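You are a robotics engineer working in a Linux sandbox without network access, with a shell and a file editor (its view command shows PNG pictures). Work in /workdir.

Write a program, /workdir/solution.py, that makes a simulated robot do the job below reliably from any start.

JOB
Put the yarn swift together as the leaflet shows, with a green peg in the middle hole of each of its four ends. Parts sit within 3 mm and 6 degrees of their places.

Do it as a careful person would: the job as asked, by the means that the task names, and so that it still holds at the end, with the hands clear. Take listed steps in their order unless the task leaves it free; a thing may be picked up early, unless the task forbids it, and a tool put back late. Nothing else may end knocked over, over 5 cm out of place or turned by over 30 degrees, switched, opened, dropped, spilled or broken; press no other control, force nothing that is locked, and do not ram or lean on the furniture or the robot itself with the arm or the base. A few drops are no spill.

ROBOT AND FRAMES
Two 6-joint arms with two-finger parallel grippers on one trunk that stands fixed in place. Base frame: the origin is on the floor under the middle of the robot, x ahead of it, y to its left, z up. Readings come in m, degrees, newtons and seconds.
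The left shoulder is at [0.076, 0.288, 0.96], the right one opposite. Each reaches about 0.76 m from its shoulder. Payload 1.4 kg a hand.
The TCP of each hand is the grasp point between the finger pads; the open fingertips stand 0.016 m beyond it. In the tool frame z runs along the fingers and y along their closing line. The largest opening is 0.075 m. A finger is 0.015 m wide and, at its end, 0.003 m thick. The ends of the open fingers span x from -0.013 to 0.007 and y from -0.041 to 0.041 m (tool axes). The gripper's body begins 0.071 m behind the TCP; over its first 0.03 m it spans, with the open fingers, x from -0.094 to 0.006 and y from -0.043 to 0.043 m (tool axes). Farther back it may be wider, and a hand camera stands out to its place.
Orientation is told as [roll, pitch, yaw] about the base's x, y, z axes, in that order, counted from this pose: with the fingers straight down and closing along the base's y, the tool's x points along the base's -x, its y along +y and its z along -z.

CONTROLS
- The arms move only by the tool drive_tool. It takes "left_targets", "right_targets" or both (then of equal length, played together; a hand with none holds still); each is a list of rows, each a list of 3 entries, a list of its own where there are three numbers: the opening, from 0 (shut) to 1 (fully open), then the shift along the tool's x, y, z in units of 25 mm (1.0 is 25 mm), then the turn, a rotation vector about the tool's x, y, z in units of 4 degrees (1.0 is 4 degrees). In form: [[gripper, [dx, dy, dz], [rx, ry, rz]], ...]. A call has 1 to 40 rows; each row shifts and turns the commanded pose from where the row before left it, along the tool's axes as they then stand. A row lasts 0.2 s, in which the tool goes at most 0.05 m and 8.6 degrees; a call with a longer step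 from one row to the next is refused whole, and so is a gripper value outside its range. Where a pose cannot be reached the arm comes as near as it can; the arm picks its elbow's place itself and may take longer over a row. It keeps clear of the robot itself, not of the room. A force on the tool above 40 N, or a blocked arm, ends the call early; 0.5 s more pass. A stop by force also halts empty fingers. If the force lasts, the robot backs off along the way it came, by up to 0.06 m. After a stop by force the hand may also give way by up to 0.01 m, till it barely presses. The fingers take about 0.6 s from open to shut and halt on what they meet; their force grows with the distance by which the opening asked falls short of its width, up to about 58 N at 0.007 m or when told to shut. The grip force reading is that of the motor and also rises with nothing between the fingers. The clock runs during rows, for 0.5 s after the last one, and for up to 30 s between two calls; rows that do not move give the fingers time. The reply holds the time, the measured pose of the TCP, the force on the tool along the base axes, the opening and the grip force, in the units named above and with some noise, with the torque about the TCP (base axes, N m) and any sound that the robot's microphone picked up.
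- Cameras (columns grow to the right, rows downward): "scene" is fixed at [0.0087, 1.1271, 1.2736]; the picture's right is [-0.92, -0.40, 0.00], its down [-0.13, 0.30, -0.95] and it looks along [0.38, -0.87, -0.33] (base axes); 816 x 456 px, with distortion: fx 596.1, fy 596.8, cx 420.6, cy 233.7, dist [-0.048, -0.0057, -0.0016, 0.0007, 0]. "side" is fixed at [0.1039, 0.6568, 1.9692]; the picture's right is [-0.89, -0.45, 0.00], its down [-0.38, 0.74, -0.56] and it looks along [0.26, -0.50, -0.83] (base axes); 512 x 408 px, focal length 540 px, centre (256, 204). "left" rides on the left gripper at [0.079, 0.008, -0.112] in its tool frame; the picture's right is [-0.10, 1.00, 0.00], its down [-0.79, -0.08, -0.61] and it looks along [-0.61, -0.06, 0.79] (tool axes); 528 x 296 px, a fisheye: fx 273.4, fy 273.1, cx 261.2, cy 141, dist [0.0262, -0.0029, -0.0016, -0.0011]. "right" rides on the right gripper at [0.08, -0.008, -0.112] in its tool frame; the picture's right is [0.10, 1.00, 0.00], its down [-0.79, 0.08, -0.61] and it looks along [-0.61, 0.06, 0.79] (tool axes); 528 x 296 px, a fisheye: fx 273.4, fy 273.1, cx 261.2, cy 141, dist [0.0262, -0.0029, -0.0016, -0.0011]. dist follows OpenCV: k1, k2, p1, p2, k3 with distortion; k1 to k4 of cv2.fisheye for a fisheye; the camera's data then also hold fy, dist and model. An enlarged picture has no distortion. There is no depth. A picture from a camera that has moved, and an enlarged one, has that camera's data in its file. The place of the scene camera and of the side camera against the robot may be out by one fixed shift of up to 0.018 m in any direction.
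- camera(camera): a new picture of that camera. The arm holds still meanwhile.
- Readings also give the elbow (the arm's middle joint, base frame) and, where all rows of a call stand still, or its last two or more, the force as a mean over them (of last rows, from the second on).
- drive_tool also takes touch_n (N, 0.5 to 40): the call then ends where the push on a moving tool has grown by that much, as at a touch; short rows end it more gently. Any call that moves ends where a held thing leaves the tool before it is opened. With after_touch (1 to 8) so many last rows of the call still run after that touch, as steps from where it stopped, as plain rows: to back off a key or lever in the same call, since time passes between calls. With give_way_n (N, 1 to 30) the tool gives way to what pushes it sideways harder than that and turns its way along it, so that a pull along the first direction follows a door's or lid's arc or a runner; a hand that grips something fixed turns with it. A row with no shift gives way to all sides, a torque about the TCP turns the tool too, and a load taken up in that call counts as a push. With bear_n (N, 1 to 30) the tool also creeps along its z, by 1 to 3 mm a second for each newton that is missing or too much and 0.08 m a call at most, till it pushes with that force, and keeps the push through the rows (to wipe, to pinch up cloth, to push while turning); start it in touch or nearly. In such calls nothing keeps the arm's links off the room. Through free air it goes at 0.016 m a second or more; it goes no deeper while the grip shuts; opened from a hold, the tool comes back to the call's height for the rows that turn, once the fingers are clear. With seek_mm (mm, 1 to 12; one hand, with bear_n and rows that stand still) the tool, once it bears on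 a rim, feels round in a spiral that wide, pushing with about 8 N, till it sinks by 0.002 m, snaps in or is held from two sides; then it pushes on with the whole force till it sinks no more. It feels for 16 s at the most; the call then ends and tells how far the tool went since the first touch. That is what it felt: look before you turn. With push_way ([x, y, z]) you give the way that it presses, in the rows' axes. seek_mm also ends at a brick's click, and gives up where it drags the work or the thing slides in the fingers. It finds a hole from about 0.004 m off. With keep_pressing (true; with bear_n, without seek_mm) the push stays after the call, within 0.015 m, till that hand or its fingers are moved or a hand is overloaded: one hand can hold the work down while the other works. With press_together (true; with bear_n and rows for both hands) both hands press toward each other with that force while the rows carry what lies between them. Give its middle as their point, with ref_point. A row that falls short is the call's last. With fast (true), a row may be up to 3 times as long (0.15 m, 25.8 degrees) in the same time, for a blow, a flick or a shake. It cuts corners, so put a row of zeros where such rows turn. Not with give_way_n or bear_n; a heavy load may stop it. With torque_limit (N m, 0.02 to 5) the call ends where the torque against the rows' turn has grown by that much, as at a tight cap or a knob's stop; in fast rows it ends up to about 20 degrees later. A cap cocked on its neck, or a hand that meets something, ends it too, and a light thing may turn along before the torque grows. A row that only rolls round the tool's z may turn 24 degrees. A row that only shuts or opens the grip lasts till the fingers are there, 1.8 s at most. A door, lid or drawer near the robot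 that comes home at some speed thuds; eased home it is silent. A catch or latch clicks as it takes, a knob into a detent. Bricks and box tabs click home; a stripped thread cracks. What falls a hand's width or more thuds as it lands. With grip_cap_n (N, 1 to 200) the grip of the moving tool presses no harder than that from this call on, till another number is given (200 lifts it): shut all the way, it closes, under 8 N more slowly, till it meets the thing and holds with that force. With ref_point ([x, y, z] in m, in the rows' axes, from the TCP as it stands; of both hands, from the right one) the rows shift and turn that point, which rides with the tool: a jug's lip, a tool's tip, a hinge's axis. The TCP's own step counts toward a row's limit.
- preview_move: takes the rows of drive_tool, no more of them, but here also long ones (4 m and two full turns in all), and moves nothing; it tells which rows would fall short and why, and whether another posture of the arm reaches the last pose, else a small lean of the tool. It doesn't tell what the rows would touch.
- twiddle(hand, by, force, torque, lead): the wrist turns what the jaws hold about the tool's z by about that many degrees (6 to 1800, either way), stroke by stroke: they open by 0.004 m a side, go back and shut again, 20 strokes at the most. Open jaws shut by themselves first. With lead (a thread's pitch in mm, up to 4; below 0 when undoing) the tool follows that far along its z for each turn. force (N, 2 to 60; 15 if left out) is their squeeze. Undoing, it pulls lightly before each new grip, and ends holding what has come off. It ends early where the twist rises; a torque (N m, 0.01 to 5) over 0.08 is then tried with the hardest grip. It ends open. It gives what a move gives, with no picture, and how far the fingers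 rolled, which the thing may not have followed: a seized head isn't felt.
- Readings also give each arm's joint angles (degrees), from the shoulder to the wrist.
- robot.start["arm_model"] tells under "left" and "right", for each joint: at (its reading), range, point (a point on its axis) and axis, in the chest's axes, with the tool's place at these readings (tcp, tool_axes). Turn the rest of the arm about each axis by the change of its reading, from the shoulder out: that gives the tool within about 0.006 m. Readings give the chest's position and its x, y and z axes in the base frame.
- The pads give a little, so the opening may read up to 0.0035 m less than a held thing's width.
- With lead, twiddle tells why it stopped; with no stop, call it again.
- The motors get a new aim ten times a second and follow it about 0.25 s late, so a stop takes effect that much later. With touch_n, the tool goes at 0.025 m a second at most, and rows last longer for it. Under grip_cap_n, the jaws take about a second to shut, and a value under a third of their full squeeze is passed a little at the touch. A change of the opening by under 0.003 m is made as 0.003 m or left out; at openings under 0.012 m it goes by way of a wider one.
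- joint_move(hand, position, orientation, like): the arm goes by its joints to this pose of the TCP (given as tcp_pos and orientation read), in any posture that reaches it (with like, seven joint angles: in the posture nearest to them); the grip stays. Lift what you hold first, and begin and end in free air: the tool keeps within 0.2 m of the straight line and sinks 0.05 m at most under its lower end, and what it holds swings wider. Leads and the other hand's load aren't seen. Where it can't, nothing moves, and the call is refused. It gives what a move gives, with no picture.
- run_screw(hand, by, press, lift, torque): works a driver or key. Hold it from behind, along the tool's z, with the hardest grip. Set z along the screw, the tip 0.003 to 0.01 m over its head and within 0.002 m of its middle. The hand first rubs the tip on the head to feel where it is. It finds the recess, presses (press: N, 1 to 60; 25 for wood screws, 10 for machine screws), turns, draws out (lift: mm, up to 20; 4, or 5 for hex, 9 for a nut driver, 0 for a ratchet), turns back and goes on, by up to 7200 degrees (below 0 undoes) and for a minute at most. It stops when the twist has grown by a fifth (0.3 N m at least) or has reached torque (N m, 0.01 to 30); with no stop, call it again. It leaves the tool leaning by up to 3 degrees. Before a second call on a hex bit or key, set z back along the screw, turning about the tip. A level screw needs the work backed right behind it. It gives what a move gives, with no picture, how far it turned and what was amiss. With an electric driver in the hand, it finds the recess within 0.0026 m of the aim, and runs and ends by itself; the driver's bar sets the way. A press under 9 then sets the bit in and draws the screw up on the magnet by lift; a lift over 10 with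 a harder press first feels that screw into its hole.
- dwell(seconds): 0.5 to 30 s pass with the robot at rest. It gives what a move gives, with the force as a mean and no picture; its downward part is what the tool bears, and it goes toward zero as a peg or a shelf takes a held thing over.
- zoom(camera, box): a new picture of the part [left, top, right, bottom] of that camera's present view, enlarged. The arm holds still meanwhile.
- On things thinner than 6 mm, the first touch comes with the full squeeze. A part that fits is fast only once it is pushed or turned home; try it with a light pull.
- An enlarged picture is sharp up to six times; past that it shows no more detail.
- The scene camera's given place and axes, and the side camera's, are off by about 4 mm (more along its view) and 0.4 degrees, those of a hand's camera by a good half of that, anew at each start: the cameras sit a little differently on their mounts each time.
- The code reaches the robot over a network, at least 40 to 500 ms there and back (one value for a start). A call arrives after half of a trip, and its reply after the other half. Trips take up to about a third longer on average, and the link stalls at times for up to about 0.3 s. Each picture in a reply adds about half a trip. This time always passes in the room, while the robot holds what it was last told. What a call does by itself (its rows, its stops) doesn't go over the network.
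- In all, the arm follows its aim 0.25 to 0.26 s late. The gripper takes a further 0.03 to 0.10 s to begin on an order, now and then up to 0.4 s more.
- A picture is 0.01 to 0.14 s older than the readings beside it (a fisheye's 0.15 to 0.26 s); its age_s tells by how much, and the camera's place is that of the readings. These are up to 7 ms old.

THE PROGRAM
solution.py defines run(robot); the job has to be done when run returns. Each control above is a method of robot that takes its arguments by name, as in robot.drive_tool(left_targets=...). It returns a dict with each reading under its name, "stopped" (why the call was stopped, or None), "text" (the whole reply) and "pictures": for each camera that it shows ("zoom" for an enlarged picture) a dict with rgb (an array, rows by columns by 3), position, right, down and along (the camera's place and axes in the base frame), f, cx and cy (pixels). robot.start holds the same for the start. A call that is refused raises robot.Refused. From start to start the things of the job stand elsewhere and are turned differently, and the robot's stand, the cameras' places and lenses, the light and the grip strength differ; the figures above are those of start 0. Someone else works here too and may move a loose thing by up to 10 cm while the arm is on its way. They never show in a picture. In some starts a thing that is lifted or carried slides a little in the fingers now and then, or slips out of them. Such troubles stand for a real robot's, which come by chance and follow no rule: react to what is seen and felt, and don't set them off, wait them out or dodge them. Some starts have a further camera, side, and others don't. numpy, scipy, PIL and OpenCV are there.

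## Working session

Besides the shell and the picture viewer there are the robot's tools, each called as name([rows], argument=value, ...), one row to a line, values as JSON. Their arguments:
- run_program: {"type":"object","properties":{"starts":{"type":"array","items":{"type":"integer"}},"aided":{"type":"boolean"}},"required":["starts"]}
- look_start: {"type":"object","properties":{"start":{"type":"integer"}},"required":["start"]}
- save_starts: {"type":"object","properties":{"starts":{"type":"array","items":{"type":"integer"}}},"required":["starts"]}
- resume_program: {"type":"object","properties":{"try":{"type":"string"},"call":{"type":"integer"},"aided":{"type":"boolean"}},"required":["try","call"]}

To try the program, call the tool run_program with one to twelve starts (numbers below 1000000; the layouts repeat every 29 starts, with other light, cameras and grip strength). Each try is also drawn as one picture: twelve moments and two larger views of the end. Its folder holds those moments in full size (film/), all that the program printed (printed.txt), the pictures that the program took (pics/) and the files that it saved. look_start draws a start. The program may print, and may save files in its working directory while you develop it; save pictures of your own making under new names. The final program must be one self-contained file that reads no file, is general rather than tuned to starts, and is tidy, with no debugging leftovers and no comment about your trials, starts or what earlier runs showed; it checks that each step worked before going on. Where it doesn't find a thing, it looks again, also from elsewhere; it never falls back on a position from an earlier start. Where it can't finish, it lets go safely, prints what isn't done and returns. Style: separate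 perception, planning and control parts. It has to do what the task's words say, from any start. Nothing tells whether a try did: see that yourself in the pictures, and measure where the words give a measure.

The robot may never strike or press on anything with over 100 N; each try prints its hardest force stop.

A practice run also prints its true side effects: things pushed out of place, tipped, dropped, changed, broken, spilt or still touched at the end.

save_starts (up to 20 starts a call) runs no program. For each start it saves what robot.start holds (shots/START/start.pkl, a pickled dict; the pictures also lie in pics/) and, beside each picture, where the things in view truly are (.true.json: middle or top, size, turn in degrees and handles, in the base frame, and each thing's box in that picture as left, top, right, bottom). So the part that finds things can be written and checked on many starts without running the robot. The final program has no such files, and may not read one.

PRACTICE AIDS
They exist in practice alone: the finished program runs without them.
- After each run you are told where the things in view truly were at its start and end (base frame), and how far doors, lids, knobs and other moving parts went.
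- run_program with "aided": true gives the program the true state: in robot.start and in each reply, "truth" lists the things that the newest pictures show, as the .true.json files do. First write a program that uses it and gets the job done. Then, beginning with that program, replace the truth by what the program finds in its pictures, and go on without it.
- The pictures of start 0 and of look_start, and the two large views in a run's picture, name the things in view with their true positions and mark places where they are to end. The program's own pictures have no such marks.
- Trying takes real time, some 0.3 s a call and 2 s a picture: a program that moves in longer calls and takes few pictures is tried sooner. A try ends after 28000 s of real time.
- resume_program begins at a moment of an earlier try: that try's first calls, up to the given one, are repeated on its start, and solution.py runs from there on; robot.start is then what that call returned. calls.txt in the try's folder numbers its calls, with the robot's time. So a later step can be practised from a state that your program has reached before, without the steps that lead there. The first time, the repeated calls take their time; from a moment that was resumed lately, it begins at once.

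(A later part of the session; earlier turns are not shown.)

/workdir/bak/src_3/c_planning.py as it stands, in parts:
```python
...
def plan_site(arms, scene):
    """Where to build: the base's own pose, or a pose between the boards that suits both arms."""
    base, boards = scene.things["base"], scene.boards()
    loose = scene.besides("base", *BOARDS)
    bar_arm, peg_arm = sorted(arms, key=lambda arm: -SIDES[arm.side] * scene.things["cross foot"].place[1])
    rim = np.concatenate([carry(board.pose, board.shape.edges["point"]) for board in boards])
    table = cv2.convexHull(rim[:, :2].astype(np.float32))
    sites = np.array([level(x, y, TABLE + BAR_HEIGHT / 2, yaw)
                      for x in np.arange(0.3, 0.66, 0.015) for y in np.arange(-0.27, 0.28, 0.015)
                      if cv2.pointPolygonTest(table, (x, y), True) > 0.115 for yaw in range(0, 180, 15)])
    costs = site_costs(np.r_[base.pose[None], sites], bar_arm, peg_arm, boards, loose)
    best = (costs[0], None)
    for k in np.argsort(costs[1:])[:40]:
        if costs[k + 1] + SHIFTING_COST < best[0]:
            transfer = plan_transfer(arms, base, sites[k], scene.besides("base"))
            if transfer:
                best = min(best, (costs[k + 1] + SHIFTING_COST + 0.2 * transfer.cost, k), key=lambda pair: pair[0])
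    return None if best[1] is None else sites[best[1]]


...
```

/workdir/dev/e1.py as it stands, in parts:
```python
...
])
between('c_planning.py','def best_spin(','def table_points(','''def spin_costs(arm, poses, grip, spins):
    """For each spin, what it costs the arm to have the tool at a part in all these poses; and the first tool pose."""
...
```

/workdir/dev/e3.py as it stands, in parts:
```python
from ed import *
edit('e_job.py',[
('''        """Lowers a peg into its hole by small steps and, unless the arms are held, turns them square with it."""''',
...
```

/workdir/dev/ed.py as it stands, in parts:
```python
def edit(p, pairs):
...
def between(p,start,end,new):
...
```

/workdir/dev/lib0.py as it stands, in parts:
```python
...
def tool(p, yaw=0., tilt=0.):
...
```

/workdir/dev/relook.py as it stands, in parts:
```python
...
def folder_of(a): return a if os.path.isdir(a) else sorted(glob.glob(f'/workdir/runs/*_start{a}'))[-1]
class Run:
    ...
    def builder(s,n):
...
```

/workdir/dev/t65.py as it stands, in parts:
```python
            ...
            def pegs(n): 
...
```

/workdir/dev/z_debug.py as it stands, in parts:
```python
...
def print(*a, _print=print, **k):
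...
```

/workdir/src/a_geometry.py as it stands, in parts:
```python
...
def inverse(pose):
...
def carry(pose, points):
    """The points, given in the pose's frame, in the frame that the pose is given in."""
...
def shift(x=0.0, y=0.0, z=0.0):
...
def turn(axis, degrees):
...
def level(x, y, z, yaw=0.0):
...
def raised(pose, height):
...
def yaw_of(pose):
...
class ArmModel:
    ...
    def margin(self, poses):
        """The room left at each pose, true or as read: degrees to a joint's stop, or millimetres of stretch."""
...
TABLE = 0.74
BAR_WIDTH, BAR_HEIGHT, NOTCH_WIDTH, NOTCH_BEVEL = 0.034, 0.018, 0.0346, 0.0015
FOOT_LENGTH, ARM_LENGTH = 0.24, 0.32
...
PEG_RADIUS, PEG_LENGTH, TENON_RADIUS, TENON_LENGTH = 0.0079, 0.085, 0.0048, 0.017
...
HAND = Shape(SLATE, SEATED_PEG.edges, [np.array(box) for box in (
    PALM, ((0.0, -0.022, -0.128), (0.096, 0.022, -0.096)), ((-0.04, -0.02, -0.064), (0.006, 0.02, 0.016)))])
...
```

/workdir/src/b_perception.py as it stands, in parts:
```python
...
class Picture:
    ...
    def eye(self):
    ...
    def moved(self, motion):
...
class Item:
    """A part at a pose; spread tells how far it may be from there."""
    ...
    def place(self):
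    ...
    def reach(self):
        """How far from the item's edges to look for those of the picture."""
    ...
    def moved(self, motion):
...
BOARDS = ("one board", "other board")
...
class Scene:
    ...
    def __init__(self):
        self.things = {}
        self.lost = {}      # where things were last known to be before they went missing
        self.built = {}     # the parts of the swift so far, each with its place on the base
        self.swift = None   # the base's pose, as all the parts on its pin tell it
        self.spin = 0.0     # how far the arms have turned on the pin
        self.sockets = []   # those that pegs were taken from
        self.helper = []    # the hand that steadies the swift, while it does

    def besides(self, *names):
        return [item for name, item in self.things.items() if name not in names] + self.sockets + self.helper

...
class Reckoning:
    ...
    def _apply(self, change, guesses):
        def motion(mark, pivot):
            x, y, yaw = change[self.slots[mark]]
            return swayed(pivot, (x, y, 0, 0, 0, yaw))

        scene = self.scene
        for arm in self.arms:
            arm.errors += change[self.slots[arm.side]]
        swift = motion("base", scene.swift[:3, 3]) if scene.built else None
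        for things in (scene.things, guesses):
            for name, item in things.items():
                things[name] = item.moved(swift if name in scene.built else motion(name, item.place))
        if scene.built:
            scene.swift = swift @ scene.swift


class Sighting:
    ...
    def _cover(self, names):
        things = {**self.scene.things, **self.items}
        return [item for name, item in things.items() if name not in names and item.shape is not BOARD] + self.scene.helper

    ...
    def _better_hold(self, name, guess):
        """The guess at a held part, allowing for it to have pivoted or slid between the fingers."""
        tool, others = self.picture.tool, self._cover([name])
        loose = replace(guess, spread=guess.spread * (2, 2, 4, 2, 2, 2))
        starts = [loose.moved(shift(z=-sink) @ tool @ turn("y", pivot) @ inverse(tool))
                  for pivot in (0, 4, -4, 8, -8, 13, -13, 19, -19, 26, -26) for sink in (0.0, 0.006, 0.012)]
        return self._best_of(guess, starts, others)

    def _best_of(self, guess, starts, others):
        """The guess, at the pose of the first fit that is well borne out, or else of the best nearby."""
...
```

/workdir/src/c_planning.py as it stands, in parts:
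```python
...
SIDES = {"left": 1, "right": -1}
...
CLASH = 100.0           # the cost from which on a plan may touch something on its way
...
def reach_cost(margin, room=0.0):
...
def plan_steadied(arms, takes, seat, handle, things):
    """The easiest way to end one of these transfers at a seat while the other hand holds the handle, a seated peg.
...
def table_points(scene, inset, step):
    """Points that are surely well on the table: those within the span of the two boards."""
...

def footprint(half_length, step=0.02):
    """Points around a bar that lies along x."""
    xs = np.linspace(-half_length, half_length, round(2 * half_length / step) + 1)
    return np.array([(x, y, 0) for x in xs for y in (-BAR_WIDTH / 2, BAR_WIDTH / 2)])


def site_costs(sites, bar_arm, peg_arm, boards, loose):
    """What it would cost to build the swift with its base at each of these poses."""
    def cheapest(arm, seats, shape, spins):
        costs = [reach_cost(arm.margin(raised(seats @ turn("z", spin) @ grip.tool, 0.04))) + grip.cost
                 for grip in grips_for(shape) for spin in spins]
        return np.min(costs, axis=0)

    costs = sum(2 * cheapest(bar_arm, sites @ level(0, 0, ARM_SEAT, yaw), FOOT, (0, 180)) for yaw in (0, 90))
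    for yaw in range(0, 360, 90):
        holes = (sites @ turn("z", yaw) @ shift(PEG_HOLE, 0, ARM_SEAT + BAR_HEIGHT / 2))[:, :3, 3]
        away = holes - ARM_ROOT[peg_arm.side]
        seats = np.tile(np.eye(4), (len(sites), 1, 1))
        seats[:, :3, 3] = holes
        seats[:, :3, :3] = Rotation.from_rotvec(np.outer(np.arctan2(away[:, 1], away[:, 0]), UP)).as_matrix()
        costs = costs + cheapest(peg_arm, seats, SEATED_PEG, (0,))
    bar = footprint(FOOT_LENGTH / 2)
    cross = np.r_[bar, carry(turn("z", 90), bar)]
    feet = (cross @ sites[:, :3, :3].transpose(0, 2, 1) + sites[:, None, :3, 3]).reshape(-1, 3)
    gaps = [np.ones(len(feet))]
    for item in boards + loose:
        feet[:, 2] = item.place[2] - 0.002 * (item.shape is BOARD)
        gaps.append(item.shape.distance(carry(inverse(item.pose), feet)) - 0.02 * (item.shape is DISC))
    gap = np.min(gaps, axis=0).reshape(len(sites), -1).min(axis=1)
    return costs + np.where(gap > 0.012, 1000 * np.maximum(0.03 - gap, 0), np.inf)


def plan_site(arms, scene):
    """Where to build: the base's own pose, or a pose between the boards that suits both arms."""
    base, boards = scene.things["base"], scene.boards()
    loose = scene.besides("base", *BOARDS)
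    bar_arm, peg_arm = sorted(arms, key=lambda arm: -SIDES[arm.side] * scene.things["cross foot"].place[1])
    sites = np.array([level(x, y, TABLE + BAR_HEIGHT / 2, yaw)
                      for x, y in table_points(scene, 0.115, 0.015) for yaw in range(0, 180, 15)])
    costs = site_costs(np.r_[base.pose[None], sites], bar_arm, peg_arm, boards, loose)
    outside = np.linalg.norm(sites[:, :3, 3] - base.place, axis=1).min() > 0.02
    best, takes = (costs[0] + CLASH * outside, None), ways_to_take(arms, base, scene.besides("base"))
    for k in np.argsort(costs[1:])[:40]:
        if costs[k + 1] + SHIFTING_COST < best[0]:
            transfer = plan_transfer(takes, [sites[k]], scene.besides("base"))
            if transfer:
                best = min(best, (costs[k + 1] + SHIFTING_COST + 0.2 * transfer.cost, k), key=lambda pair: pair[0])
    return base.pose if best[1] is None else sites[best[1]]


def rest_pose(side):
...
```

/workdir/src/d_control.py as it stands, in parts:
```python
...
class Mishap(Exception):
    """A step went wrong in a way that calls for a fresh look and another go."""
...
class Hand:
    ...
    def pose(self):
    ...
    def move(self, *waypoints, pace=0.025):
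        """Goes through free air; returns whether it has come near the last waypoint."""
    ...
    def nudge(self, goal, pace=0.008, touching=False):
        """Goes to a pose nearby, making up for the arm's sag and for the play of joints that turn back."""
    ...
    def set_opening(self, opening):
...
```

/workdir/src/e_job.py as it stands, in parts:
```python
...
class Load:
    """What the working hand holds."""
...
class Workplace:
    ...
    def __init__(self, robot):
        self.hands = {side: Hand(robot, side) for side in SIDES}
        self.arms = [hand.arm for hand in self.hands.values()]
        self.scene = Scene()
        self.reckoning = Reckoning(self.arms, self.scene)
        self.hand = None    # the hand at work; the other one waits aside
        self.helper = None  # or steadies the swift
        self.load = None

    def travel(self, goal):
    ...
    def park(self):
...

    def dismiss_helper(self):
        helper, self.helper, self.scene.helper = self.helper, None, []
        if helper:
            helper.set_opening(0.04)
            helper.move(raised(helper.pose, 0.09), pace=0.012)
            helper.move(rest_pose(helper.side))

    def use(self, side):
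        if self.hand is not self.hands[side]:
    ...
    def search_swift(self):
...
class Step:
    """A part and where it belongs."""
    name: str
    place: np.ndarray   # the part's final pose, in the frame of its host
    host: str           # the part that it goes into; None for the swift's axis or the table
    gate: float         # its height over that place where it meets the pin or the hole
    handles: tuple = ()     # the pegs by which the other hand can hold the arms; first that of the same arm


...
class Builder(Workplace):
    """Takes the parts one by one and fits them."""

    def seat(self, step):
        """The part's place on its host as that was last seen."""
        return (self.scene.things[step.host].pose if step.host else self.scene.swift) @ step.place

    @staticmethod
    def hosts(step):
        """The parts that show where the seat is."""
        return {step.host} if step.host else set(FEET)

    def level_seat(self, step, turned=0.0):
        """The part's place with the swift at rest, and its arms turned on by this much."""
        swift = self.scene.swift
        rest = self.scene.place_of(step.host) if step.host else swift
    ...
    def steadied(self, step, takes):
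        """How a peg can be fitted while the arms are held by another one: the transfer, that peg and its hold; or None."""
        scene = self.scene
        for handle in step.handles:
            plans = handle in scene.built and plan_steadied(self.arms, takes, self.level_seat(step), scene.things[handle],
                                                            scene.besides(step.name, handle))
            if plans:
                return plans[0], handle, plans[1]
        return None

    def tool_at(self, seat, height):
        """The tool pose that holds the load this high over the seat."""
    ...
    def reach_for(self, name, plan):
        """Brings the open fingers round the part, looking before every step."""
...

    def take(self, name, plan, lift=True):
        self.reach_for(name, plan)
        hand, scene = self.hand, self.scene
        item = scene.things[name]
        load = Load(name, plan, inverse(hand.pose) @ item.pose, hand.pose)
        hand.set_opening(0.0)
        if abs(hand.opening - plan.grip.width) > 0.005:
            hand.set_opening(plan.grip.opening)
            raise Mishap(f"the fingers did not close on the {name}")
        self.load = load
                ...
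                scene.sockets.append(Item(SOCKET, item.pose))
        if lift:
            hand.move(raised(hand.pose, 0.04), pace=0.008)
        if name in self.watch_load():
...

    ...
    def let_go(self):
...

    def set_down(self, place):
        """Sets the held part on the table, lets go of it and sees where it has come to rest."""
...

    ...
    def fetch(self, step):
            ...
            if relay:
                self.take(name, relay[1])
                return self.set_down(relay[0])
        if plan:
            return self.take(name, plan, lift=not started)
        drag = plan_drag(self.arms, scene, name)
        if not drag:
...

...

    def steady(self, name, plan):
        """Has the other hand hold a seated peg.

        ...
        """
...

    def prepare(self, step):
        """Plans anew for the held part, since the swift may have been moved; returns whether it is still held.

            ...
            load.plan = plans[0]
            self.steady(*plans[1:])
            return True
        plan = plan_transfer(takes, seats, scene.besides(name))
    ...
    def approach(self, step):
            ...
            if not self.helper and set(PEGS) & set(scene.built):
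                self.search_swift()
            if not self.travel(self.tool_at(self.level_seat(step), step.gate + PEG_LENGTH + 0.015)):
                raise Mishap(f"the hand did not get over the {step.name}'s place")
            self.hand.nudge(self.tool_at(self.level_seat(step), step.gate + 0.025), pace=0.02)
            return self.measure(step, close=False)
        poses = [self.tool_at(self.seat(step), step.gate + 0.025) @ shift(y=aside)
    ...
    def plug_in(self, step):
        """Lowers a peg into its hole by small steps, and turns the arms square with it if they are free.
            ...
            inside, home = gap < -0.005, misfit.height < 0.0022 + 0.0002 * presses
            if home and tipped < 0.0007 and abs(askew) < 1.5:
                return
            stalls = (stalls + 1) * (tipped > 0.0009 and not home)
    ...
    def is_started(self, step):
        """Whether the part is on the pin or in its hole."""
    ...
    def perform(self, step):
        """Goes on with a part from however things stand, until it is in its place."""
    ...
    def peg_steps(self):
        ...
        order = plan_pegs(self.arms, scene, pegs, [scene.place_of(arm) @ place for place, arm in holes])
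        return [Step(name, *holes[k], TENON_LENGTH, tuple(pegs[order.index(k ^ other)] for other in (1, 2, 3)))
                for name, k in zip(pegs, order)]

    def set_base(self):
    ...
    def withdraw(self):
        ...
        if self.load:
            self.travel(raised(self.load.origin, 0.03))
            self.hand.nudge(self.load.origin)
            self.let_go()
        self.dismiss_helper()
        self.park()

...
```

```bash
cd /workdir/dev && python3 relook.py s65 114 117:0 117:7 >/dev/null; sed -n '/^class Picture/,/^def spot_slabs/p' ../src/b_perception.py
```

```text
class Picture:
    """An enlarged, distortion-free picture of a hand camera, placed in the room."""

    def __init__(self, shot, mount, tool, doubt, opening, gains=None):
        self.tool, self.pose, self.doubt = tool, tool @ mount, doubt
        self.focal, self.centre = shot["f"], np.array([shot["cx"], shot["cy"]]) - 0.5
        raw = cv2.GaussianBlur(shot["rgb"].astype(np.float32), (0, 0), 0.6)
        self.size = np.array(raw.shape[1::-1])
        gripper = np.zeros(raw.shape[:2], np.uint8)
        for hull in gripper_hulls(opening):
            outline = np.clip(self.project(carry(tool, hull))[0], -1e5, 1e5)
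            cv2.fillConvexPoly(gripper, cv2.convexHull(outline.round().astype(np.int32)), 1)
        self.gains = self._white_balance(raw, gripper) if gains is None else gains
        self.rgb = raw * self.gains
        margin = 2 * int(0.012 * self.focal) + 1
        self.clear = 1.0 - cv2.dilate(gripper, np.ones((margin, margin), np.uint8)).astype(np.float32)

    @staticmethod
    def _white_balance(raw, gripper):
        """Gains that make the grey fingers neutral and the brightest wide grey surface 1."""
        fingers = raw[cv2.erode(gripper, np.ones((25, 25), np.uint8)) > 0]
        fingers = fingers[fingers[:, 1] <= np.percentile(fingers[:, 1], 70)]
        gains = GRIPPER_GREY / np.median(fingers, axis=0)
        seen = (raw * gains)[(gripper == 0) & (whiteness(raw * gains) > 0.5)]
        if len(seen) > 0.1 * gripper.size:
            gains = gains / np.percentile(seen[:, 1], 70)
        return gains.astype(np.float32)

    @property
    def eye(self):
        return self.pose[:3, 3]

    def moved(self, motion):
        other = copy.copy(self)
        other.tool, other.pose = motion @ self.tool, motion @ self.pose
        return other

    def project(self, points):
        """Pixels and depths of points of the room."""
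        local = (points - self.eye) @ self.pose[:3, :3]
        depth = local[..., 2]
        return local[..., :2] / np.maximum(depth, 0.005)[..., None] * self.focal + self.centre, depth

    def remoteness(self, point):
        """How far a point seems to shift over the table for each radian that the camera errs."""
        sight = self.eye - point
        return np.linalg.norm(sight) / max(unit(sight)[2], 0.4)

    def sample(self, image, pixels):
        pixels = pixels.astype(np.float32)
        return cv2.remap(image, pixels[..., 0], pixels[..., 1], cv2.INTER_LINEAR)

    def shows(self, points, border=2.0):
        pixels, depth = self.project(points)
        inside = (depth > 0.02) & np.all((pixels > border) & (pixels < self.size - 1 - border), axis=-1)
        return inside & (self.sample(self.clear, pixels[None])[0] > 0.99)

    def from_above(self, image, height):
        """The image laid on the level plane at this height, and where the plane is in view."""
        x, y = np.meshgrid(MAP_X, MAP_Y, indexing="ij")
        pixels, depth = self.project(np.stack([x, y, np.full_like(x, height)], axis=-1))
        seen = (self.sample(self.clear, pixels) > 0.99) & (depth > 0.02)
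        return self.sample(image.astype(np.float32), pixels), seen.astype(np.float32)


@dataclass
class Item:
    """A part at a pose; spread tells how far it may be from there."""
    shape: Shape
    pose: np.ndarray
    spread: np.ndarray = field(default_factory=lambda: spread(5, 3, 2, 4))
    held: bool = False
    pivot: np.ndarray = field(default_factory=lambda: np.zeros(3))  # the point that it would turn about
    support: float = 0.0    # the share of its outline that the picture bears out
    merit: float = 0.0      # edge points borne out around its middle, less those that are not
    seen: int = 0           # outline points in view
    remoteness: float = 0.0     # of the view that it was seen in
    leaning: np.ndarray = None  # the further step, in its own axes, that the picture alone asks for
    doubt: np.ndarray = None    # the covariance of that step

    @property
    def place(self):
        return self.pose[:3, 3]

    @property
    def reach(self):
        """How far from the item's edges to look for those of the picture."""
        if self.held:
            return 1.6 * self.spread[2]
        return np.clip(1.6 * self.spread[1], 0.004, 0.03 if self.shape is BOARD else 0.014 if self.shape.boxes else 0.01)

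    @property
    def found(self):
        return self.seen >= 25 and self.support >= 0.55

    def moved(self, motion):
        return replace(self, pose=motion @ self.pose)


def nearest_gap(points, things):
    return min([item.shape.distance(carry(inverse(item.pose), points)).min() for item in things], default=1.0)


def visible_edges(picture, item, scene):
    """The item's edge samples that the picture should show, with a flag for outline edges."""
    eye = carry(inverse(item.pose), picture.eye)
    edges = item.shape.outline(eye)
    sight = unit(eye - edges["point"])
    one, other = (edges["face"] * sight).sum(axis=1), (edges["other_face"] * sight).sum(axis=1)
    outline = (one * other < 0) & ~edges["hole"]
    steep = np.minimum(one, other) > np.where(edges["colour"] == SHADED, 0.08, 0.3)
    keep = np.where(edges["hole"], one > 0.15, outline | steep)
    keep &= picture.shows(carry(item.pose, edges["point"]))
    edges, outline = edges[keep], outline[keep]
    lifted = edges["point"] + 0.0002 * (edges["face"] + edges["other_face"])
    lifted[edges["hole"]] += 0.002 * edges["face"][edges["hole"]]
    keep = np.ones(len(edges), bool)
    for body in scene:
        local = inverse(body.pose)
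        keep &= ~body.shape.hides(carry(local @ item.pose, lifted), carry(local, picture.eye))
    return edges[keep], outline[keep]


def edge_frames(picture, pose, edges):
    """Each edge sample's pixel, its direction there, and the outward direction across it."""
    points, rotation = carry(pose, edges["point"]), pose[:3, :3]
    pixels = picture.project(points)[0]
    along = unit(picture.project(points + 1e-4 * edges["tangent"] @ rotation.T)[0] - pixels)
    outward = np.where(edges["hole"][:, None], edges["other_face"], edges["face"] + edges["other_face"])
    lean = picture.project(points + 1e-4 * outward @ rotation.T)[0] - pixels
    across = along[:, ::-1] * (1, -1)
    return pixels, along, across * np.where((across * lean).sum(axis=1) < 0, -1, 1)[:, None]


def slide(picture, items, scene, reach=0.024):
    """How well the items' outlines show at best, and the motion over the table that brings them there."""
    samples = []
    for item in items:
        edges, outline = visible_edges(picture, item, scene)
        edges = edges[(outline | edges["hole"]) & (edges["colour"] == item.shape.colour)]
        samples.append((edges, carry(item.pose, edges["point"]), edge_frames(picture, item.pose, edges)[2]))
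    edges, points, across = (np.concatenate(part) for part in zip(*samples))
    if len(edges) < 10:
        return 0.0, np.eye(4)
    edges, points, across = (part[::1 + len(part) // 120] for part in (edges, points, across))
    steps = np.arange(-reach, reach + 0.001, 0.002)
    shifts = np.array(list(itertools.product(steps, steps, [0.0])))
    best = (-1.0, None)
    for yaw in np.arange(-6, 6.1, 1.5) if items[0].shape.boxes else [0.0]:
        turned = swayed(items[0].place, np.radians([0, 0, 0, 0, 0, yaw]))
        pixels = picture.project(carry(turned, points) + shifts[:, None])[0]
        inner, outer = (picture.sample(picture.rgb, pixels + way * across) for way in (-2.5, 2.5))
        lighter = inner.mean(axis=2) - outer.mean(axis=2)
        contrast = np.linalg.norm(inner - outer, axis=2) / (0.15 + np.minimum(inner, outer).mean(axis=2))
        kind = np.where(edges["hole"], lighter > 0, 1.3 - likenesses(outer, edges["colour"]))
        score = np.sqrt(np.minimum(contrast, 0.4)) * kind * likenesses(inner, edges["colour"])
        score = (score * picture.sample(picture.clear, pixels)).mean(axis=1)
        score *= 1 - 0.15 * np.linalg.norm(shifts, axis=1) / reach - 0.01 * abs(yaw)
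        if score.max() > best[0]:
            best = score.max(), shift(*shifts[score.argmax()]) @ turned
    return best


@dataclass
class Match:
    """Edge samples of a part, each with the picture's edge that was found for it."""
    edges: np.ndarray
    outline: np.ndarray     # whether the sample is on the part's outline
    targets: np.ndarray     # pixels
    across: np.ndarray
    valid: np.ndarray
    likeness: np.ndarray    # of the pixels on the part's side
    contrast: np.ndarray


def match_edges(picture, pose, edges, outline, reach):
    """For each edge sample, the best fitting image edge within reach pixels across it."""
    pixels, along, across = edge_frames(picture, pose, edges)
    steps = np.arange(-reach - 2, reach + 2.01, 0.5)
    track = pixels[:, None] + steps[:, None] * across[:, None]
    colours = sum(picture.sample(picture.rgb, track + side * along[:, None]) for side in (-1, 0, 1)) / 3
    clear = picture.sample(picture.clear, track) > 0.99
    like = likenesses(colours.swapaxes(0, 1), edges["colour"]).T
    slope = np.linalg.norm(colours[:, 2:] - colours[:, :-2], axis=2)[:, 2:-2]
    light = colours.mean(axis=2)
    inner, outer = like[:, :-8], like[:, 8:]
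    darker = light[:, :-8] - light[:, 8:]
    kind = np.where(outline[:, None], 1.15 - outer, 0.3)
    kind[(outline & (edges["colour"] == SHADED))[:, None] & (outer > 0.5)] = 0.0
    kind = np.where(edges["hole"][:, None], darker > 0, kind) * (inner + 0.05)
    here = slope[:, 1:-1]
    contrast = here / (0.15 + np.minimum(light[:, :-8], light[:, 8:]))
    peak = (here >= slope[:, :-2]) & (here >= slope[:, 2:]) & (contrast > 0.035) & clear[:, 4:-4]
    score = peak * np.sqrt(contrast) * kind * np.exp(-(steps[4:-4] / reach)**2)
    best, rows = score.argmax(axis=1), np.arange(len(edges))
    before, at, after = (slope[rows, best + k] for k in range(3))
    offset = steps[best + 4] + 0.25 * (before - after) / np.minimum(before - 2 * at + after, -1e-9)
    valid = (score[rows, best] > 0) & (abs(offset) < reach + 1)
    targets = pixels + np.where(valid, offset, 0)[:, None] * across
    return Match(edges, outline, targets, across, valid, inner[rows, best], contrast[rows, best])


def edge_equations(picture, points, match):
    """Pixel misses, and how they change as each point moves through the room."""
    (pixels, depth), targets, across = picture.project(points), match.targets, match.across
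    slant = (pixels - picture.centre) / picture.focal
    gradient = np.c_[across, -(across * slant).sum(axis=1)] * (picture.focal / depth)[:, None]
    return ((pixels - targets) * across).sum(axis=1), gradient @ picture.pose[:3, :3].T


def lever(pose, points, gradient):
    return np.c_[gradient @ pose[:3, :3], np.cross(points - pose[:3, 3], gradient) @ pose[:3, :3]]


def shared_errors(match, points):
    """Ways in which many edge samples err alike, one to a column, each at its usual size in pixels.

    Blur and shadow shift whole edges, above all those on the table, and a peg's flats alter its girth.
    """
    edges = match.edges
    kinds = edges["kind"][:, None] == np.unique(edges["kind"])
    on_table = points[:, 2] < TABLE + 0.002
    girth = (edges["colour"] == GREEN) & (abs(edges["tangent"][:, 2]) > 0.9)
    return np.c_[kinds * np.where(on_table, 0.6, 0.25)[:, None], 0.25 * match.outline, girth]


def fit(picture, items, others=()):
    """Moves the camera and the items, each within its doubt, until their edges match.

    Others only hide things. Returns the corrected picture and the moved items.
    """
    prior = block_diag(np.linalg.inv(picture.doubt), *[np.diag(item.spread**-2) for item in items])
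    state = np.zeros(len(prior))

    def placed():
        sway = swayed(picture.tool[:3, 3], state[:6])
        return picture.moved(sway), [
            replace(item, pose=(sway if item.held else np.eye(4)) @ item.pose @ swayed(item.pivot, own),
                    support=0.0, seen=0)
            for item, own in zip(items, state[6:].reshape(-1, 6))]

    widest = np.array([item.reach * picture.focal / np.linalg.norm(item.place - picture.eye)
                       for item in items]).clip(3, 40)
    for radii in np.round(np.vstack([widest, np.geomspace(widest, 2, 6), np.full(len(items), 2)])):
        view, current = placed()
        matches, evidence = {}, {}
        for k, item in enumerate(current):
            edges, outline = visible_edges(view, item, current + list(others))
            if len(edges):
                matches[k] = match_edges(view, item.pose, edges, outline, radii[k])
        for _ in range(3):
            normal, pull = prior.copy(), -prior @ state
            for k, match in matches.items():
                points = carry(current[k].pose, match.edges["point"])
                miss, gradient = edge_equations(view, points, match)
                rows = np.c_[lever(shift(*view.tool[:3, 3]), points, gradient) * (0 if items[k].held else -1),
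                             lever(current[k].pose @ shift(*items[k].pivot), points, gradient)]
                scale = max(0.5, radii[k] / 4)
                weight = match.valid / (1 + (miss / scale)**2)**1.5 / (4 * scale**2)
                shared = shared_errors(match, points)
                felt = shared.T * weight
                weighted = rows.T * weight - (felt @ rows).T @ np.linalg.solve(felt @ shared + np.eye(len(felt)), felt)
                columns = np.r_[:6, 6 * k + 6:6 * k + 12]
                normal[np.ix_(columns, columns)] += weighted @ rows
                pull[columns] -= weighted @ miss
                evidence[k] = weighted[6:] @ rows[:, 6:], -weighted[6:] @ miss
            state = state + np.linalg.solve(normal, pull)
            view, current = placed()
    view.doubt = np.linalg.inv(normal)[:6, :6]
    for k, (information, pull) in evidence.items():
        current[k].doubt = np.linalg.inv(information + np.diag(spread(50, 50, 30, 30)**-2))
        current[k].leaning = current[k].doubt @ pull
        judge(view, current[k], matches[k])
    return view, current


def judge(picture, item, match):
    """Notes how well the picture bears the item out, by its weaker kind of edges."""
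    edges = match.edges
    near = match.valid & (abs(edge_equations(picture, carry(item.pose, edges["point"]), match)[0]) < 1.2)
    coloured = match.likeness > 0.25
    good = near & (coloured | (match.contrast > 0.12) | (edges["colour"] == STEEL))
    telling = match.outline | edges["hole"]
    lengthwise = abs(edges["tangent"][:, np.subtract(*item.shape.bounds()).argmin()]) > 0.9999
    shares = [good[group].mean() for group in (telling & lengthwise, telling & ~lengthwise) if group.sum() >= 8]
    item.support = (0.7 * min(shares, default=0.0) + 0.3 * max(shares, default=0.0)) \
        * ramp((good & coloured).sum() / max(good.sum(), 1), 0.05, 0.3)
    item.seen = int(telling.sum())
    item.remoteness = picture.remoteness(item.place)
    middle = abs(edges["point"][:, 0]) < 0.021
    item.merit = (good & middle).sum() - 2.0 * (telling & middle & ~good).sum()


def peaks(score, threshold, gap, count):
    """Map cells of the best scores, at least gap apart."""
    score, found = score.copy(), []
    while len(found) < count and score.max() > threshold:
        i, j = np.unravel_index(score.argmax(), score.shape)
        found.append((i, j))
        cv2.circle(score, (int(j), int(i)), int(gap / MAP_STEP), -1.0, -1)
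    return found


def spot_slabs(picture, like, length, width, height, count=4):
```

View /workdir/dev/m1.png

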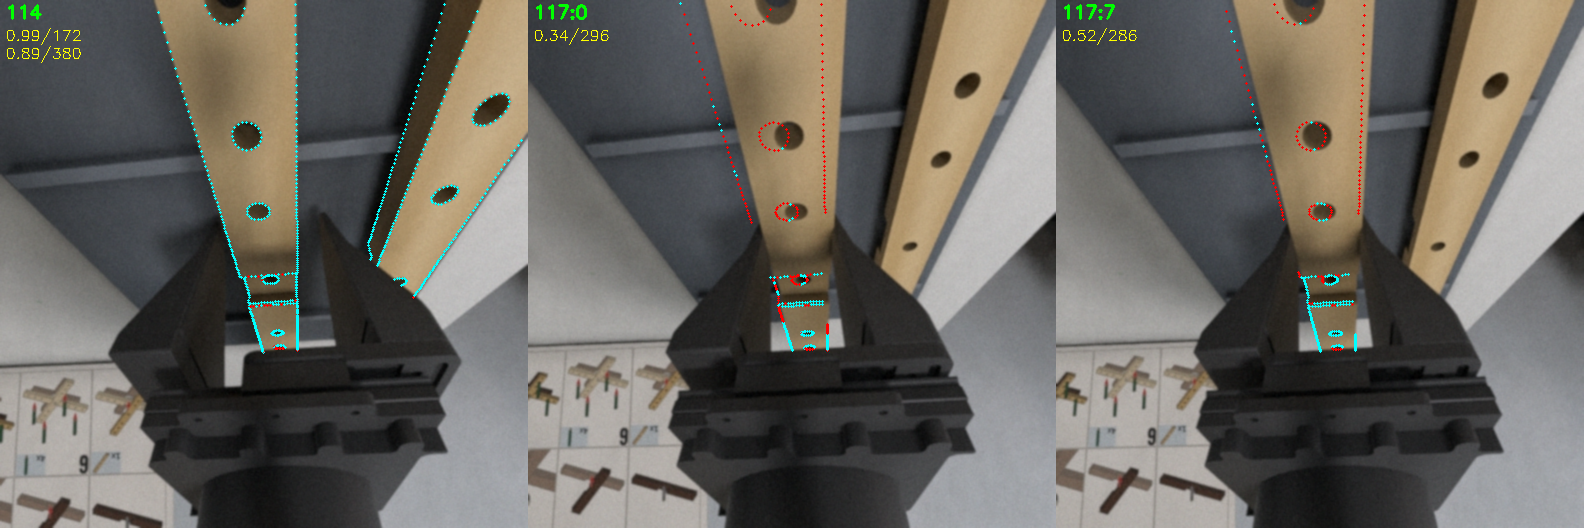

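```bash
cd /workdir/dev && sed -n '/STEP cross foot/,/> sink/p' ../runs/046_start65/trace.txt | cut -c1-150 | grep -v nudge | head -20; python3 - <<'E'
from relook import *
for s in ('65','runs/045_start65'):
    R=Run(folder_of(s if s.isdigit() else '/workdir/'+s))
    prev=None
    for n in sorted(k for k in R.looks if k>0)[:80]:
        b,L=R.builder(n); h=b.hands['left']
        cur=np.round((h.mount@inverse(h.told_mount))[1,3]*1000,2)
        if cur!=prev: print(s,n,cur,np.round(h.arm.errors[6:9],1)); prev=cur
E
```

```text
STEP cross foot #32 seat [0.361 0.001 0.749] yaw 150 errors [-0.1 0.0 -0.0 0.3 -0.7 -0.8][1 2 2] [0.0 0.3 -0.2 -4.4 -0.9 -2.7][-17 -1 -0]
TAKE cross foot #32 t=56.9 left tilt 15 x-48 spins 0 180 cost 2 at [0.399 0.283 0.763]
     jaw 52 -> 52.2
  #36 l ft99 lo98 up94 W[-2 2] grasp[1.6 -1.0 63.5][-0.3 0.1 -0.4]
  #38 l ft98 lo98 up99 W[-2 2] grasp[0.8 1.1 28.7][-0.0 -0.3 0.3]
  #40 l ft96 lo92 up97 W[-3 2] grasp[0.9 -0.1 -0.1][-0.2 -0.0 -0.4]
     jaw 0 -> 33.3
  #43 l lo98 up99 W[-3 2]
  #45 l ba83 ft58 W[-3 0] h69.6 m[-2.5 44.2] l2.4 t0.2
  #47 l ba99 ft60 W[-3 1] h64.3 m[-1.3 3.0] l0.7 t1.1
  #49 l ba99 ft95 W[-3 1] h54.0 m[-0.9 1.3] l0.6 t0.5
  #51 l ba99 ft95 W[-3 0] h56.1 m[0.7 -0.1] l0.5 t0.3
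   > dive [0.0 0.0]
  #53 l ba98 ft98 W[-3 1] h49.4 m[0.6 0.3] l0.3 t0.0
  #55 l ba99 ft98 W[-3 1] h49.3 m[0.6 0.1] l0.3 t0.0
    stir 2.5
  #58 l ba99 ft96 W[-3 1] h49.5 m[1.1 0.0] l0.7 t0.1
    stir 4.0
  #61 l ba96 ft83 W[-4 -0] h44.4 m[0.1 0.6] l0.5 t0.2
   > sink
65 3 0.0 [0. 0. 0.]
runs/045_start65 3 0.0 [0. 0. 0.]
runs/045_start65 47 -1.49 [0.1 0.6 0. ]
runs/045_start65 123 -3.54 [ 0.6  1.2 -0.8]
runs/045_start65 152 -3.48 [-1.4  0.4 -0.5]
```

```bash
cd /workdir && for f in runs/0[2-4]*_start*/trace.txt; do awk -v f=$f '/^STEP/{s=$2" "$3" "$4} /^TAKE/{k++; t=$0} /SAID Trying again.*(left the tool|slipped out)/{print f, "take", k, s, "|", substr($0,20,60)}' $f; done | sed 's/runs.//; s/.trace.txt//' | head -40; grep -l "left the tool" runs/*/trace.txt | wc -l; ls -d runs/03[4-9]* runs/04* | wc -l
```

```text
023_start0 take 2 cross foot #46 | the left hand was stopped (stopped in row 4 (left hand): the
027_start2 take 2 cross foot #31 | the left hand was stopped (stopped in row 16 (left hand): th
034_start11 take 2 cross foot #42 | the left hand was stopped (stopped in row 5 (left hand): the
035_start16 take 4 lower arm #130 | the left hand was stopped (stopped in row 9 (left hand): the
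035_start33 take 6 upper arm #176 | the left hand was stopped (stopped in row 7 (left hand): the
040_start14 take 3 disc #64 seat | the right hand was stopped (stopped in row 5 (right hand): t
040_start34 take 6 upper arm #232 | the left hand was stopped (stopped in row 1 (left hand): the
040_start42 take 4 upper arm #139 | the left hand was stopped (stopped in row 7 (left hand): the
041_start41 take 2 disc #41 seat | the right hand was stopped (stopped in row 7 (right hand): t
045_start58 take 5 upper arm #119 | the left hand was stopped (stopped in row 6 (left hand): the
045_start66 take 1 cross foot #12 | the left hand was stopped (stopped in row 13 (left hand): th
046_start74 take 9 fourth peg #309 | the right hand was stopped (stopped in row 11 (right hand): 
13
80
```

```bash
cd /workdir && cp -r src bak/src_11 && python3 - <<'E'
import sys; sys.path.insert(0,'dev')
from ed import *
edit('b_perception.py',[('''        starts = [loose.moved(shift(z=-sink) @ tool @ turn("y", pivot) @ inverse(tool))
                  for pivot in (0, 4, -4, 8, -8, 13, -13, 19, -19, 26, -26) for sink in (0.0, 0.006, 0.012)]
        return self._best_of(guess, starts, others)
''','''        starts = [loose.moved(shift(z=-sink) @ tool @ turn("y", pivot) @ inverse(tool))
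                  for pivot in (0, 4, -4, 8, -8, 13, -13, 19, -19, 26, -26) for sink in (0.0, 0.006, 0.012)]
        starts[1:1] = [loose.moved(shift(*aside * tool[:3, 1])) for aside in (0.0025, -0.0025, 0.005, -0.005)]
        return self._best_of(guess, starts, others)
'''),('allowing for it to have pivoted or slid between the fingers','allowing for it to have pivoted, slid or been centred between the fingers')])
edit('c_planning.py',[('''        costs = [reach_cost(arm.margin(raised(seats @ turn("z", spin) @ grip.tool, 0.04))) + grip.cost
                 for grip in grips_for(shape) for spin in spins]
        return np.min(costs, axis=0)
''','''        margins = [(arm.margin(raised(seats @ turn("z", spin) @ grip.tool, 0.04)), grip.cost)
                   for grip in grips_for(shape) for spin in spins]
        return np.min([np.minimum(reach_cost(margin), CLASH - margin) + cost for margin, cost in margins], axis=0)
'''),
('''    """Where to build: the base's own pose, or a pose between the boards that suits both arms."""
    base, boards = scene.things["base"], scene.boards()
    loose = scene.besides("base", *BOARDS)
''','''    """Where to bring the base, between the boards, so that it suits both arms; None if it may stay."""
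    base, boards = scene.things["base"], scene.boards()
    loose = [item for item in scene.besides("base", *BOARDS) if not item.held]
'''),
('''    bar_arm, peg_arm = sorted(arms, key=lambda arm: -SIDES[arm.side] * scene.things["cross foot"].place[1])
    sites = np.array([level(x, y, TABLE + BAR_HEIGHT / 2, yaw)
                      for x, y in table_points(scene, 0.115, 0.015) for yaw in range(0, 180, 15)])
''','''    bar_arm, peg_arm = sorted(arms, key=lambda arm: -SIDES[arm.side] * scene.things["lower arm"].place[1])
    sites = np.array([level(x, y, TABLE + BAR_HEIGHT / 2, yaw) for yaw in range(0, 180, 15)
                      for x, y in table_points(scene, carry(turn("z", yaw), footprint())[:, 0].max() - 0.005, 0.015)])
'''),
('''    return base.pose if best[1] is None else sites[best[1]]
''','''    return None if best[1] is None else sites[best[1]]
'''),
('''def footprint(half_length, step=0.02):
    """Points around a bar that lies along x."""
    xs = np.linspace(-half_length, half_length, round(2 * half_length / step) + 1)
    return np.array([(x, y, 0) for x in xs for y in (-BAR_WIDTH / 2, BAR_WIDTH / 2)])
''','''def footprint():
    """Points around the crossed feet."""
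    bar = np.array([(x, y * BAR_WIDTH, 0) for x in np.linspace(-0.5, 0.5, 13) * FOOT_LENGTH for y in (-0.5, 0.5)])
    return np.r_[bar, carry(turn("z", 90), bar)]
'''),
('''    bar = footprint(FOOT_LENGTH / 2)
    cross = np.r_[bar, carry(turn("z", 90), bar)]
    feet = (cross @ sites''','''    feet = (footprint() @ sites'''),
])
edit('e_job.py',[
('''        self.helper = None  # or steadies the swift
        self.load = None
''','''        self.load = None
'''),
('''        self.hand = None    # the hand at work; the other one waits aside
''','''        self.hand = None    # the hand at work
'''),
('''    def dismiss_helper(self):
        helper, self.helper, self.scene.helper = self.helper, None, []
        if helper:
            helper.set_opening(0.04)
            helper.move(raised(helper.pose, 0.09), pace=0.012)
            helper.move(rest_pose(helper.side))

''',''),
('''    handles: tuple = ()     # the pegs by which the other hand can hold the arms; first that of the same arm
''','''    handles: tuple = ()     # the steps whose pegs the other hand can hold the arms by; first that of the same arm
'''),
('''    """Takes the parts one by one and fits them."""

''','''    """Takes the parts one by one and fits them."""

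    def __init__(self, robot):
        super().__init__(robot)
        self.helper = None  # while the other hand steadies the swift: that hand, its load and the load's step

'''),
('''            plans = handle in scene.built and plan_steadied(self.arms, takes, self.level_seat(step), scene.things[handle],
                                                            scene.besides(step.name, handle))
''','''            plans = handle.name in scene.built and plan_steadied(
                self.arms, takes, self.level_seat(step), scene.things[handle.name], scene.besides(step.name, handle.name))
'''),
('''the transfer, that peg and its hold; or None''','''the transfer, its step and its hold; or None'''),
('''    def take(self, name, plan, lift=True):
        self.reach_for(name, plan)
        hand, scene = self.hand, self.scene
        item = scene.things[name]
        load = Load(name, plan, inverse(hand.pose) @ item.pose, hand.pose)
''','''    def take(self, step, plan):
        """Grips a part, and lifts it unless it is on the pin or in its hole already."""
        name, scene, started = step.name, self.scene, self.is_started(step)
        self.reach_for(name, plan)
        hand, item = self.hand, scene.things[name]
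        if started:
            plan = replace(plan, seat_spin=yaw_of(inverse(self.seat(step)) @ item.pose) if not item.shape.boxes
                           else plan.seat_spin)
        load = Load(name, plan, inverse(hand.pose) @ item.pose, hand.pose)
'''),
('''        if lift:
            hand.move''','''        if not started:
            hand.move'''),
('''                self.take(name, relay[1])
''','''                self.take(step, relay[1])
'''),
('''            return self.take(name, plan, lift=not started)
''','''            return self.take(step, plan)
'''),
('''    def set_down(self, place):''','''    def put_back(self):
        self.travel(raised(self.load.origin, 0.03))
        self.hand.nudge(self.load.origin)
        self.let_go()

    def set_down(self, place):'''),
('''            self.steady(*plans[1:])
''','''            self.steady(step, *plans[1:])
'''),
('''            if not self.travel(self.tool_at(self.level_seat(step), step.gate + PEG_LENGTH + 0.015)):
                raise Mishap(f"the hand did not get over the {step.name}'s place")
''','''            self.carry_over(step)
'''),
('''            if home and tipped < 0.0007 and abs(askew) < 1.5:
''','''            if home and tipped < 0.0007 and (self.helper or tipped > -0.0012) and abs(askew) < 1.5:
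'''),
('''                    self.search_swift()
                    swift_lost = False
''','''                    self.search_swift()
                    swift_lost = False
                    if list(scene.built) == ["base"]:
                        self.set_base()
'''),
('''        return [Step(name, *holes[k], TENON_LENGTH, tuple(pegs[order.index(k ^ other)] for other in (1, 2, 3)))
                for name, k in zip(pegs, order)]
''','''        steps = {k: Step(name, *holes[k], TENON_LENGTH) for name, k in zip(pegs, order)}
        for k, step in steps.items():
            step.handles = tuple(steps[k ^ other] for other in (1, 2, 3))
        return list(steps.values())
'''),
('''        scene = self.scene
        scene.swift = plan_site(self.arms, scene)
        self.perform(Step("base", np.eye(4), None, 0.0))
''','''        """Brings the lone base to where there is room to build, and both arms can reach."""
        scene, site = self.scene, plan_site(self.arms, self.scene)
        if site is not None:
            if self.load:
                self.put_back()
            scene.swift, scene.built = site, {}
            self.perform(Step("base", np.eye(4), None, 0.0))
'''),
('''            self.travel(raised(self.load.origin, 0.03))
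            self.hand.nudge(self.load.origin)
            self.let_go()
        self.dismiss_helper()
''','''            self.put_back()
        self.dismiss_helper()
'''),
])
between('e_job.py','    def steady(self, name, plan):','    def prepare(self, step):','''    def carry_over(self, step):
        """Brings the held peg over its place, higher than the seated ones."""
        if not self.travel(self.tool_at(self.level_seat(step), step.gate + PEG_LENGTH + 0.015)):
            raise Mishap(f"the hand did not get over the {step.name}'s place")

    def steady(self, step, handle, plan):
        """Has the other hand hold a seated peg.

        An arm tips at a light touch, and as it springs back it shakes the loose pegs out.
        """
        worker, load = self.hand, self.load
        if worker.pose[1, 3] * SIDES[worker.side] < 0:    # it stands in the other arm's way
            self.carry_over(step)
        self.hand, self.load, self.scene.other_hand = self.hands[plan.arm.side], None, [Item(HAND, worker.pose)]
        try:
            self.take(handle, plan)
        finally:
            self.helper = self.hand, self.load, handle
            self.hand, self.load, self.scene.other_hand = worker, load, [Item(HAND, self.hand.pose)]

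    def dismiss_helper(self):
        """Has the other hand level the arm that it holds, let go and wait aside."""
        if not self.helper:
            return
        worker, load = self.hand, self.load
        (self.hand, self.load, handle), self.helper = self.helper, None
        self.scene.other_hand = [Item(HAND, worker.pose)]
        try:
            if self.load:
                with contextlib.suppress(Mishap):
                    self.plug_in(handle)
                self.let_go()
            self.park()
        finally:
            self.hand, self.load, self.scene.other_hand = worker, load, []

''')
E
sed -i 's/self\.scene\.helper/self.scene.other_hand/; s/self\.helper = \[\]    # the hand that steadies the swift, while it does/self.other_hand = []    # the hand that is not at work, while it is near the swift/; s/self\.sockets + self\.helper/self.sockets + self.other_hand/' src/b_perception.py; grep -n "helper\|other_hand" src/*.py; head -30 src/a_geometry.py; cat dev/ed.py
```

```text
src/b_perception.py:450:        self.other_hand = []    # the hand that is not at work, while it is near the swift
src/b_perception.py:453:        return [item for name, item in self.things.items() if name not in names] + self.sockets + self.other_hand
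src/b_perception.py:636:        return [item for name, item in things.items() if name not in names and item.shape is not BOARD] + self.scene.other_hand
src/c_planning.py:153:    for worker, helper in itertools.permutations(arms):
src/c_planning.py:157:        holds = [(Transfer(helper, grip, spin, spin, 0.5 * (cost + grip.cost)), balls)
src/c_planning.py:159:                 for cost, spin, balls in stances(helper, handle.pose, grip, things, (0.0, 0.09))]
src/e_job.py:164:        self.helper = None  # while the other hand steadies the swift: that hand, its load and the load's step
src/e_job.py:362:        self.hand, self.load, self.scene.other_hand = self.hands[plan.arm.side], None, [Item(HAND, worker.pose)]
src/e_job.py:366:            self.helper = self.hand, self.load, handle
src/e_job.py:367:            self.hand, self.load, self.scene.other_hand = worker, load, [Item(HAND, self.hand.pose)]
src/e_job.py:369:    def dismiss_helper(self):
src/e_job.py:371:        if not self.helper:
src/e_job.py:374:        (self.hand, self.load, handle), self.helper = self.helper, None
src/e_job.py:375:        self.scene.other_hand = [Item(HAND, worker.pose)]
src/e_job.py:383:            self.hand, self.load, self.scene.other_hand = worker, load, []
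src/e_job.py:413:            if not self.helper and set(PEGS) & set(scene.built):
src/e_job.py:488:            gap, tipped, askew = misfit.height - step.gate, misfit.height - above, scene.spin * (not self.helper)
src/e_job.py:490:            if home and tipped < 0.0007 and (self.helper or tipped > -0.0012) and abs(askew) < 1.5:
src/e_job.py:535:        self.dismiss_helper()
src/e_job.py:580:        self.dismiss_helper()
src/e_job.py:659:        self.dismiss_helper()
"""Builds the yarn swift: base, cross foot, bearing disc, two arms, four pegs.

Every part is located by fitting its edge model to a hand camera's picture. The part in
the hand and the place where it belongs are measured in the same picture, so the arm's own
errors drop out. Lengths are in metres, angles in degrees unless a name says otherwise.
"""
import copy
import functools
import itertools
from dataclasses import dataclass, field, replace

import cv2
import numpy as np
from scipy.linalg import block_diag
from scipy.spatial.distance import cdist
from scipy.spatial.transform import Rotation

# ======================================================================================
# Geometry
# ======================================================================================

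UP = np.array([0.0, 0.0, 1.0])
FINGERS_DOWN = np.diag([-1.0, 1.0, -1.0])


def rigid(rotation=np.eye(3), position=(0.0, 0.0, 0.0)):
    pose = np.eye(4)
    pose[:3, :3], pose[:3, 3] = rotation, position
    return pose

def edit(p, pairs):
    p='/workdir/src/'+p; s=open(p).read()
    for a,b in pairs:
        assert s.count(a)==1,(p,s.count(a),a[:70])
        s=s.replace(a,b)
    open(p,'w').write(s)
def between(p,start,end,new):
    p='/workdir/src/'+p; s=open(p).read(); a=s.index(start); b=s.index(end,a) if end else len(s)
    open(p,'w').write(s[:a]+new+s[b:])
```

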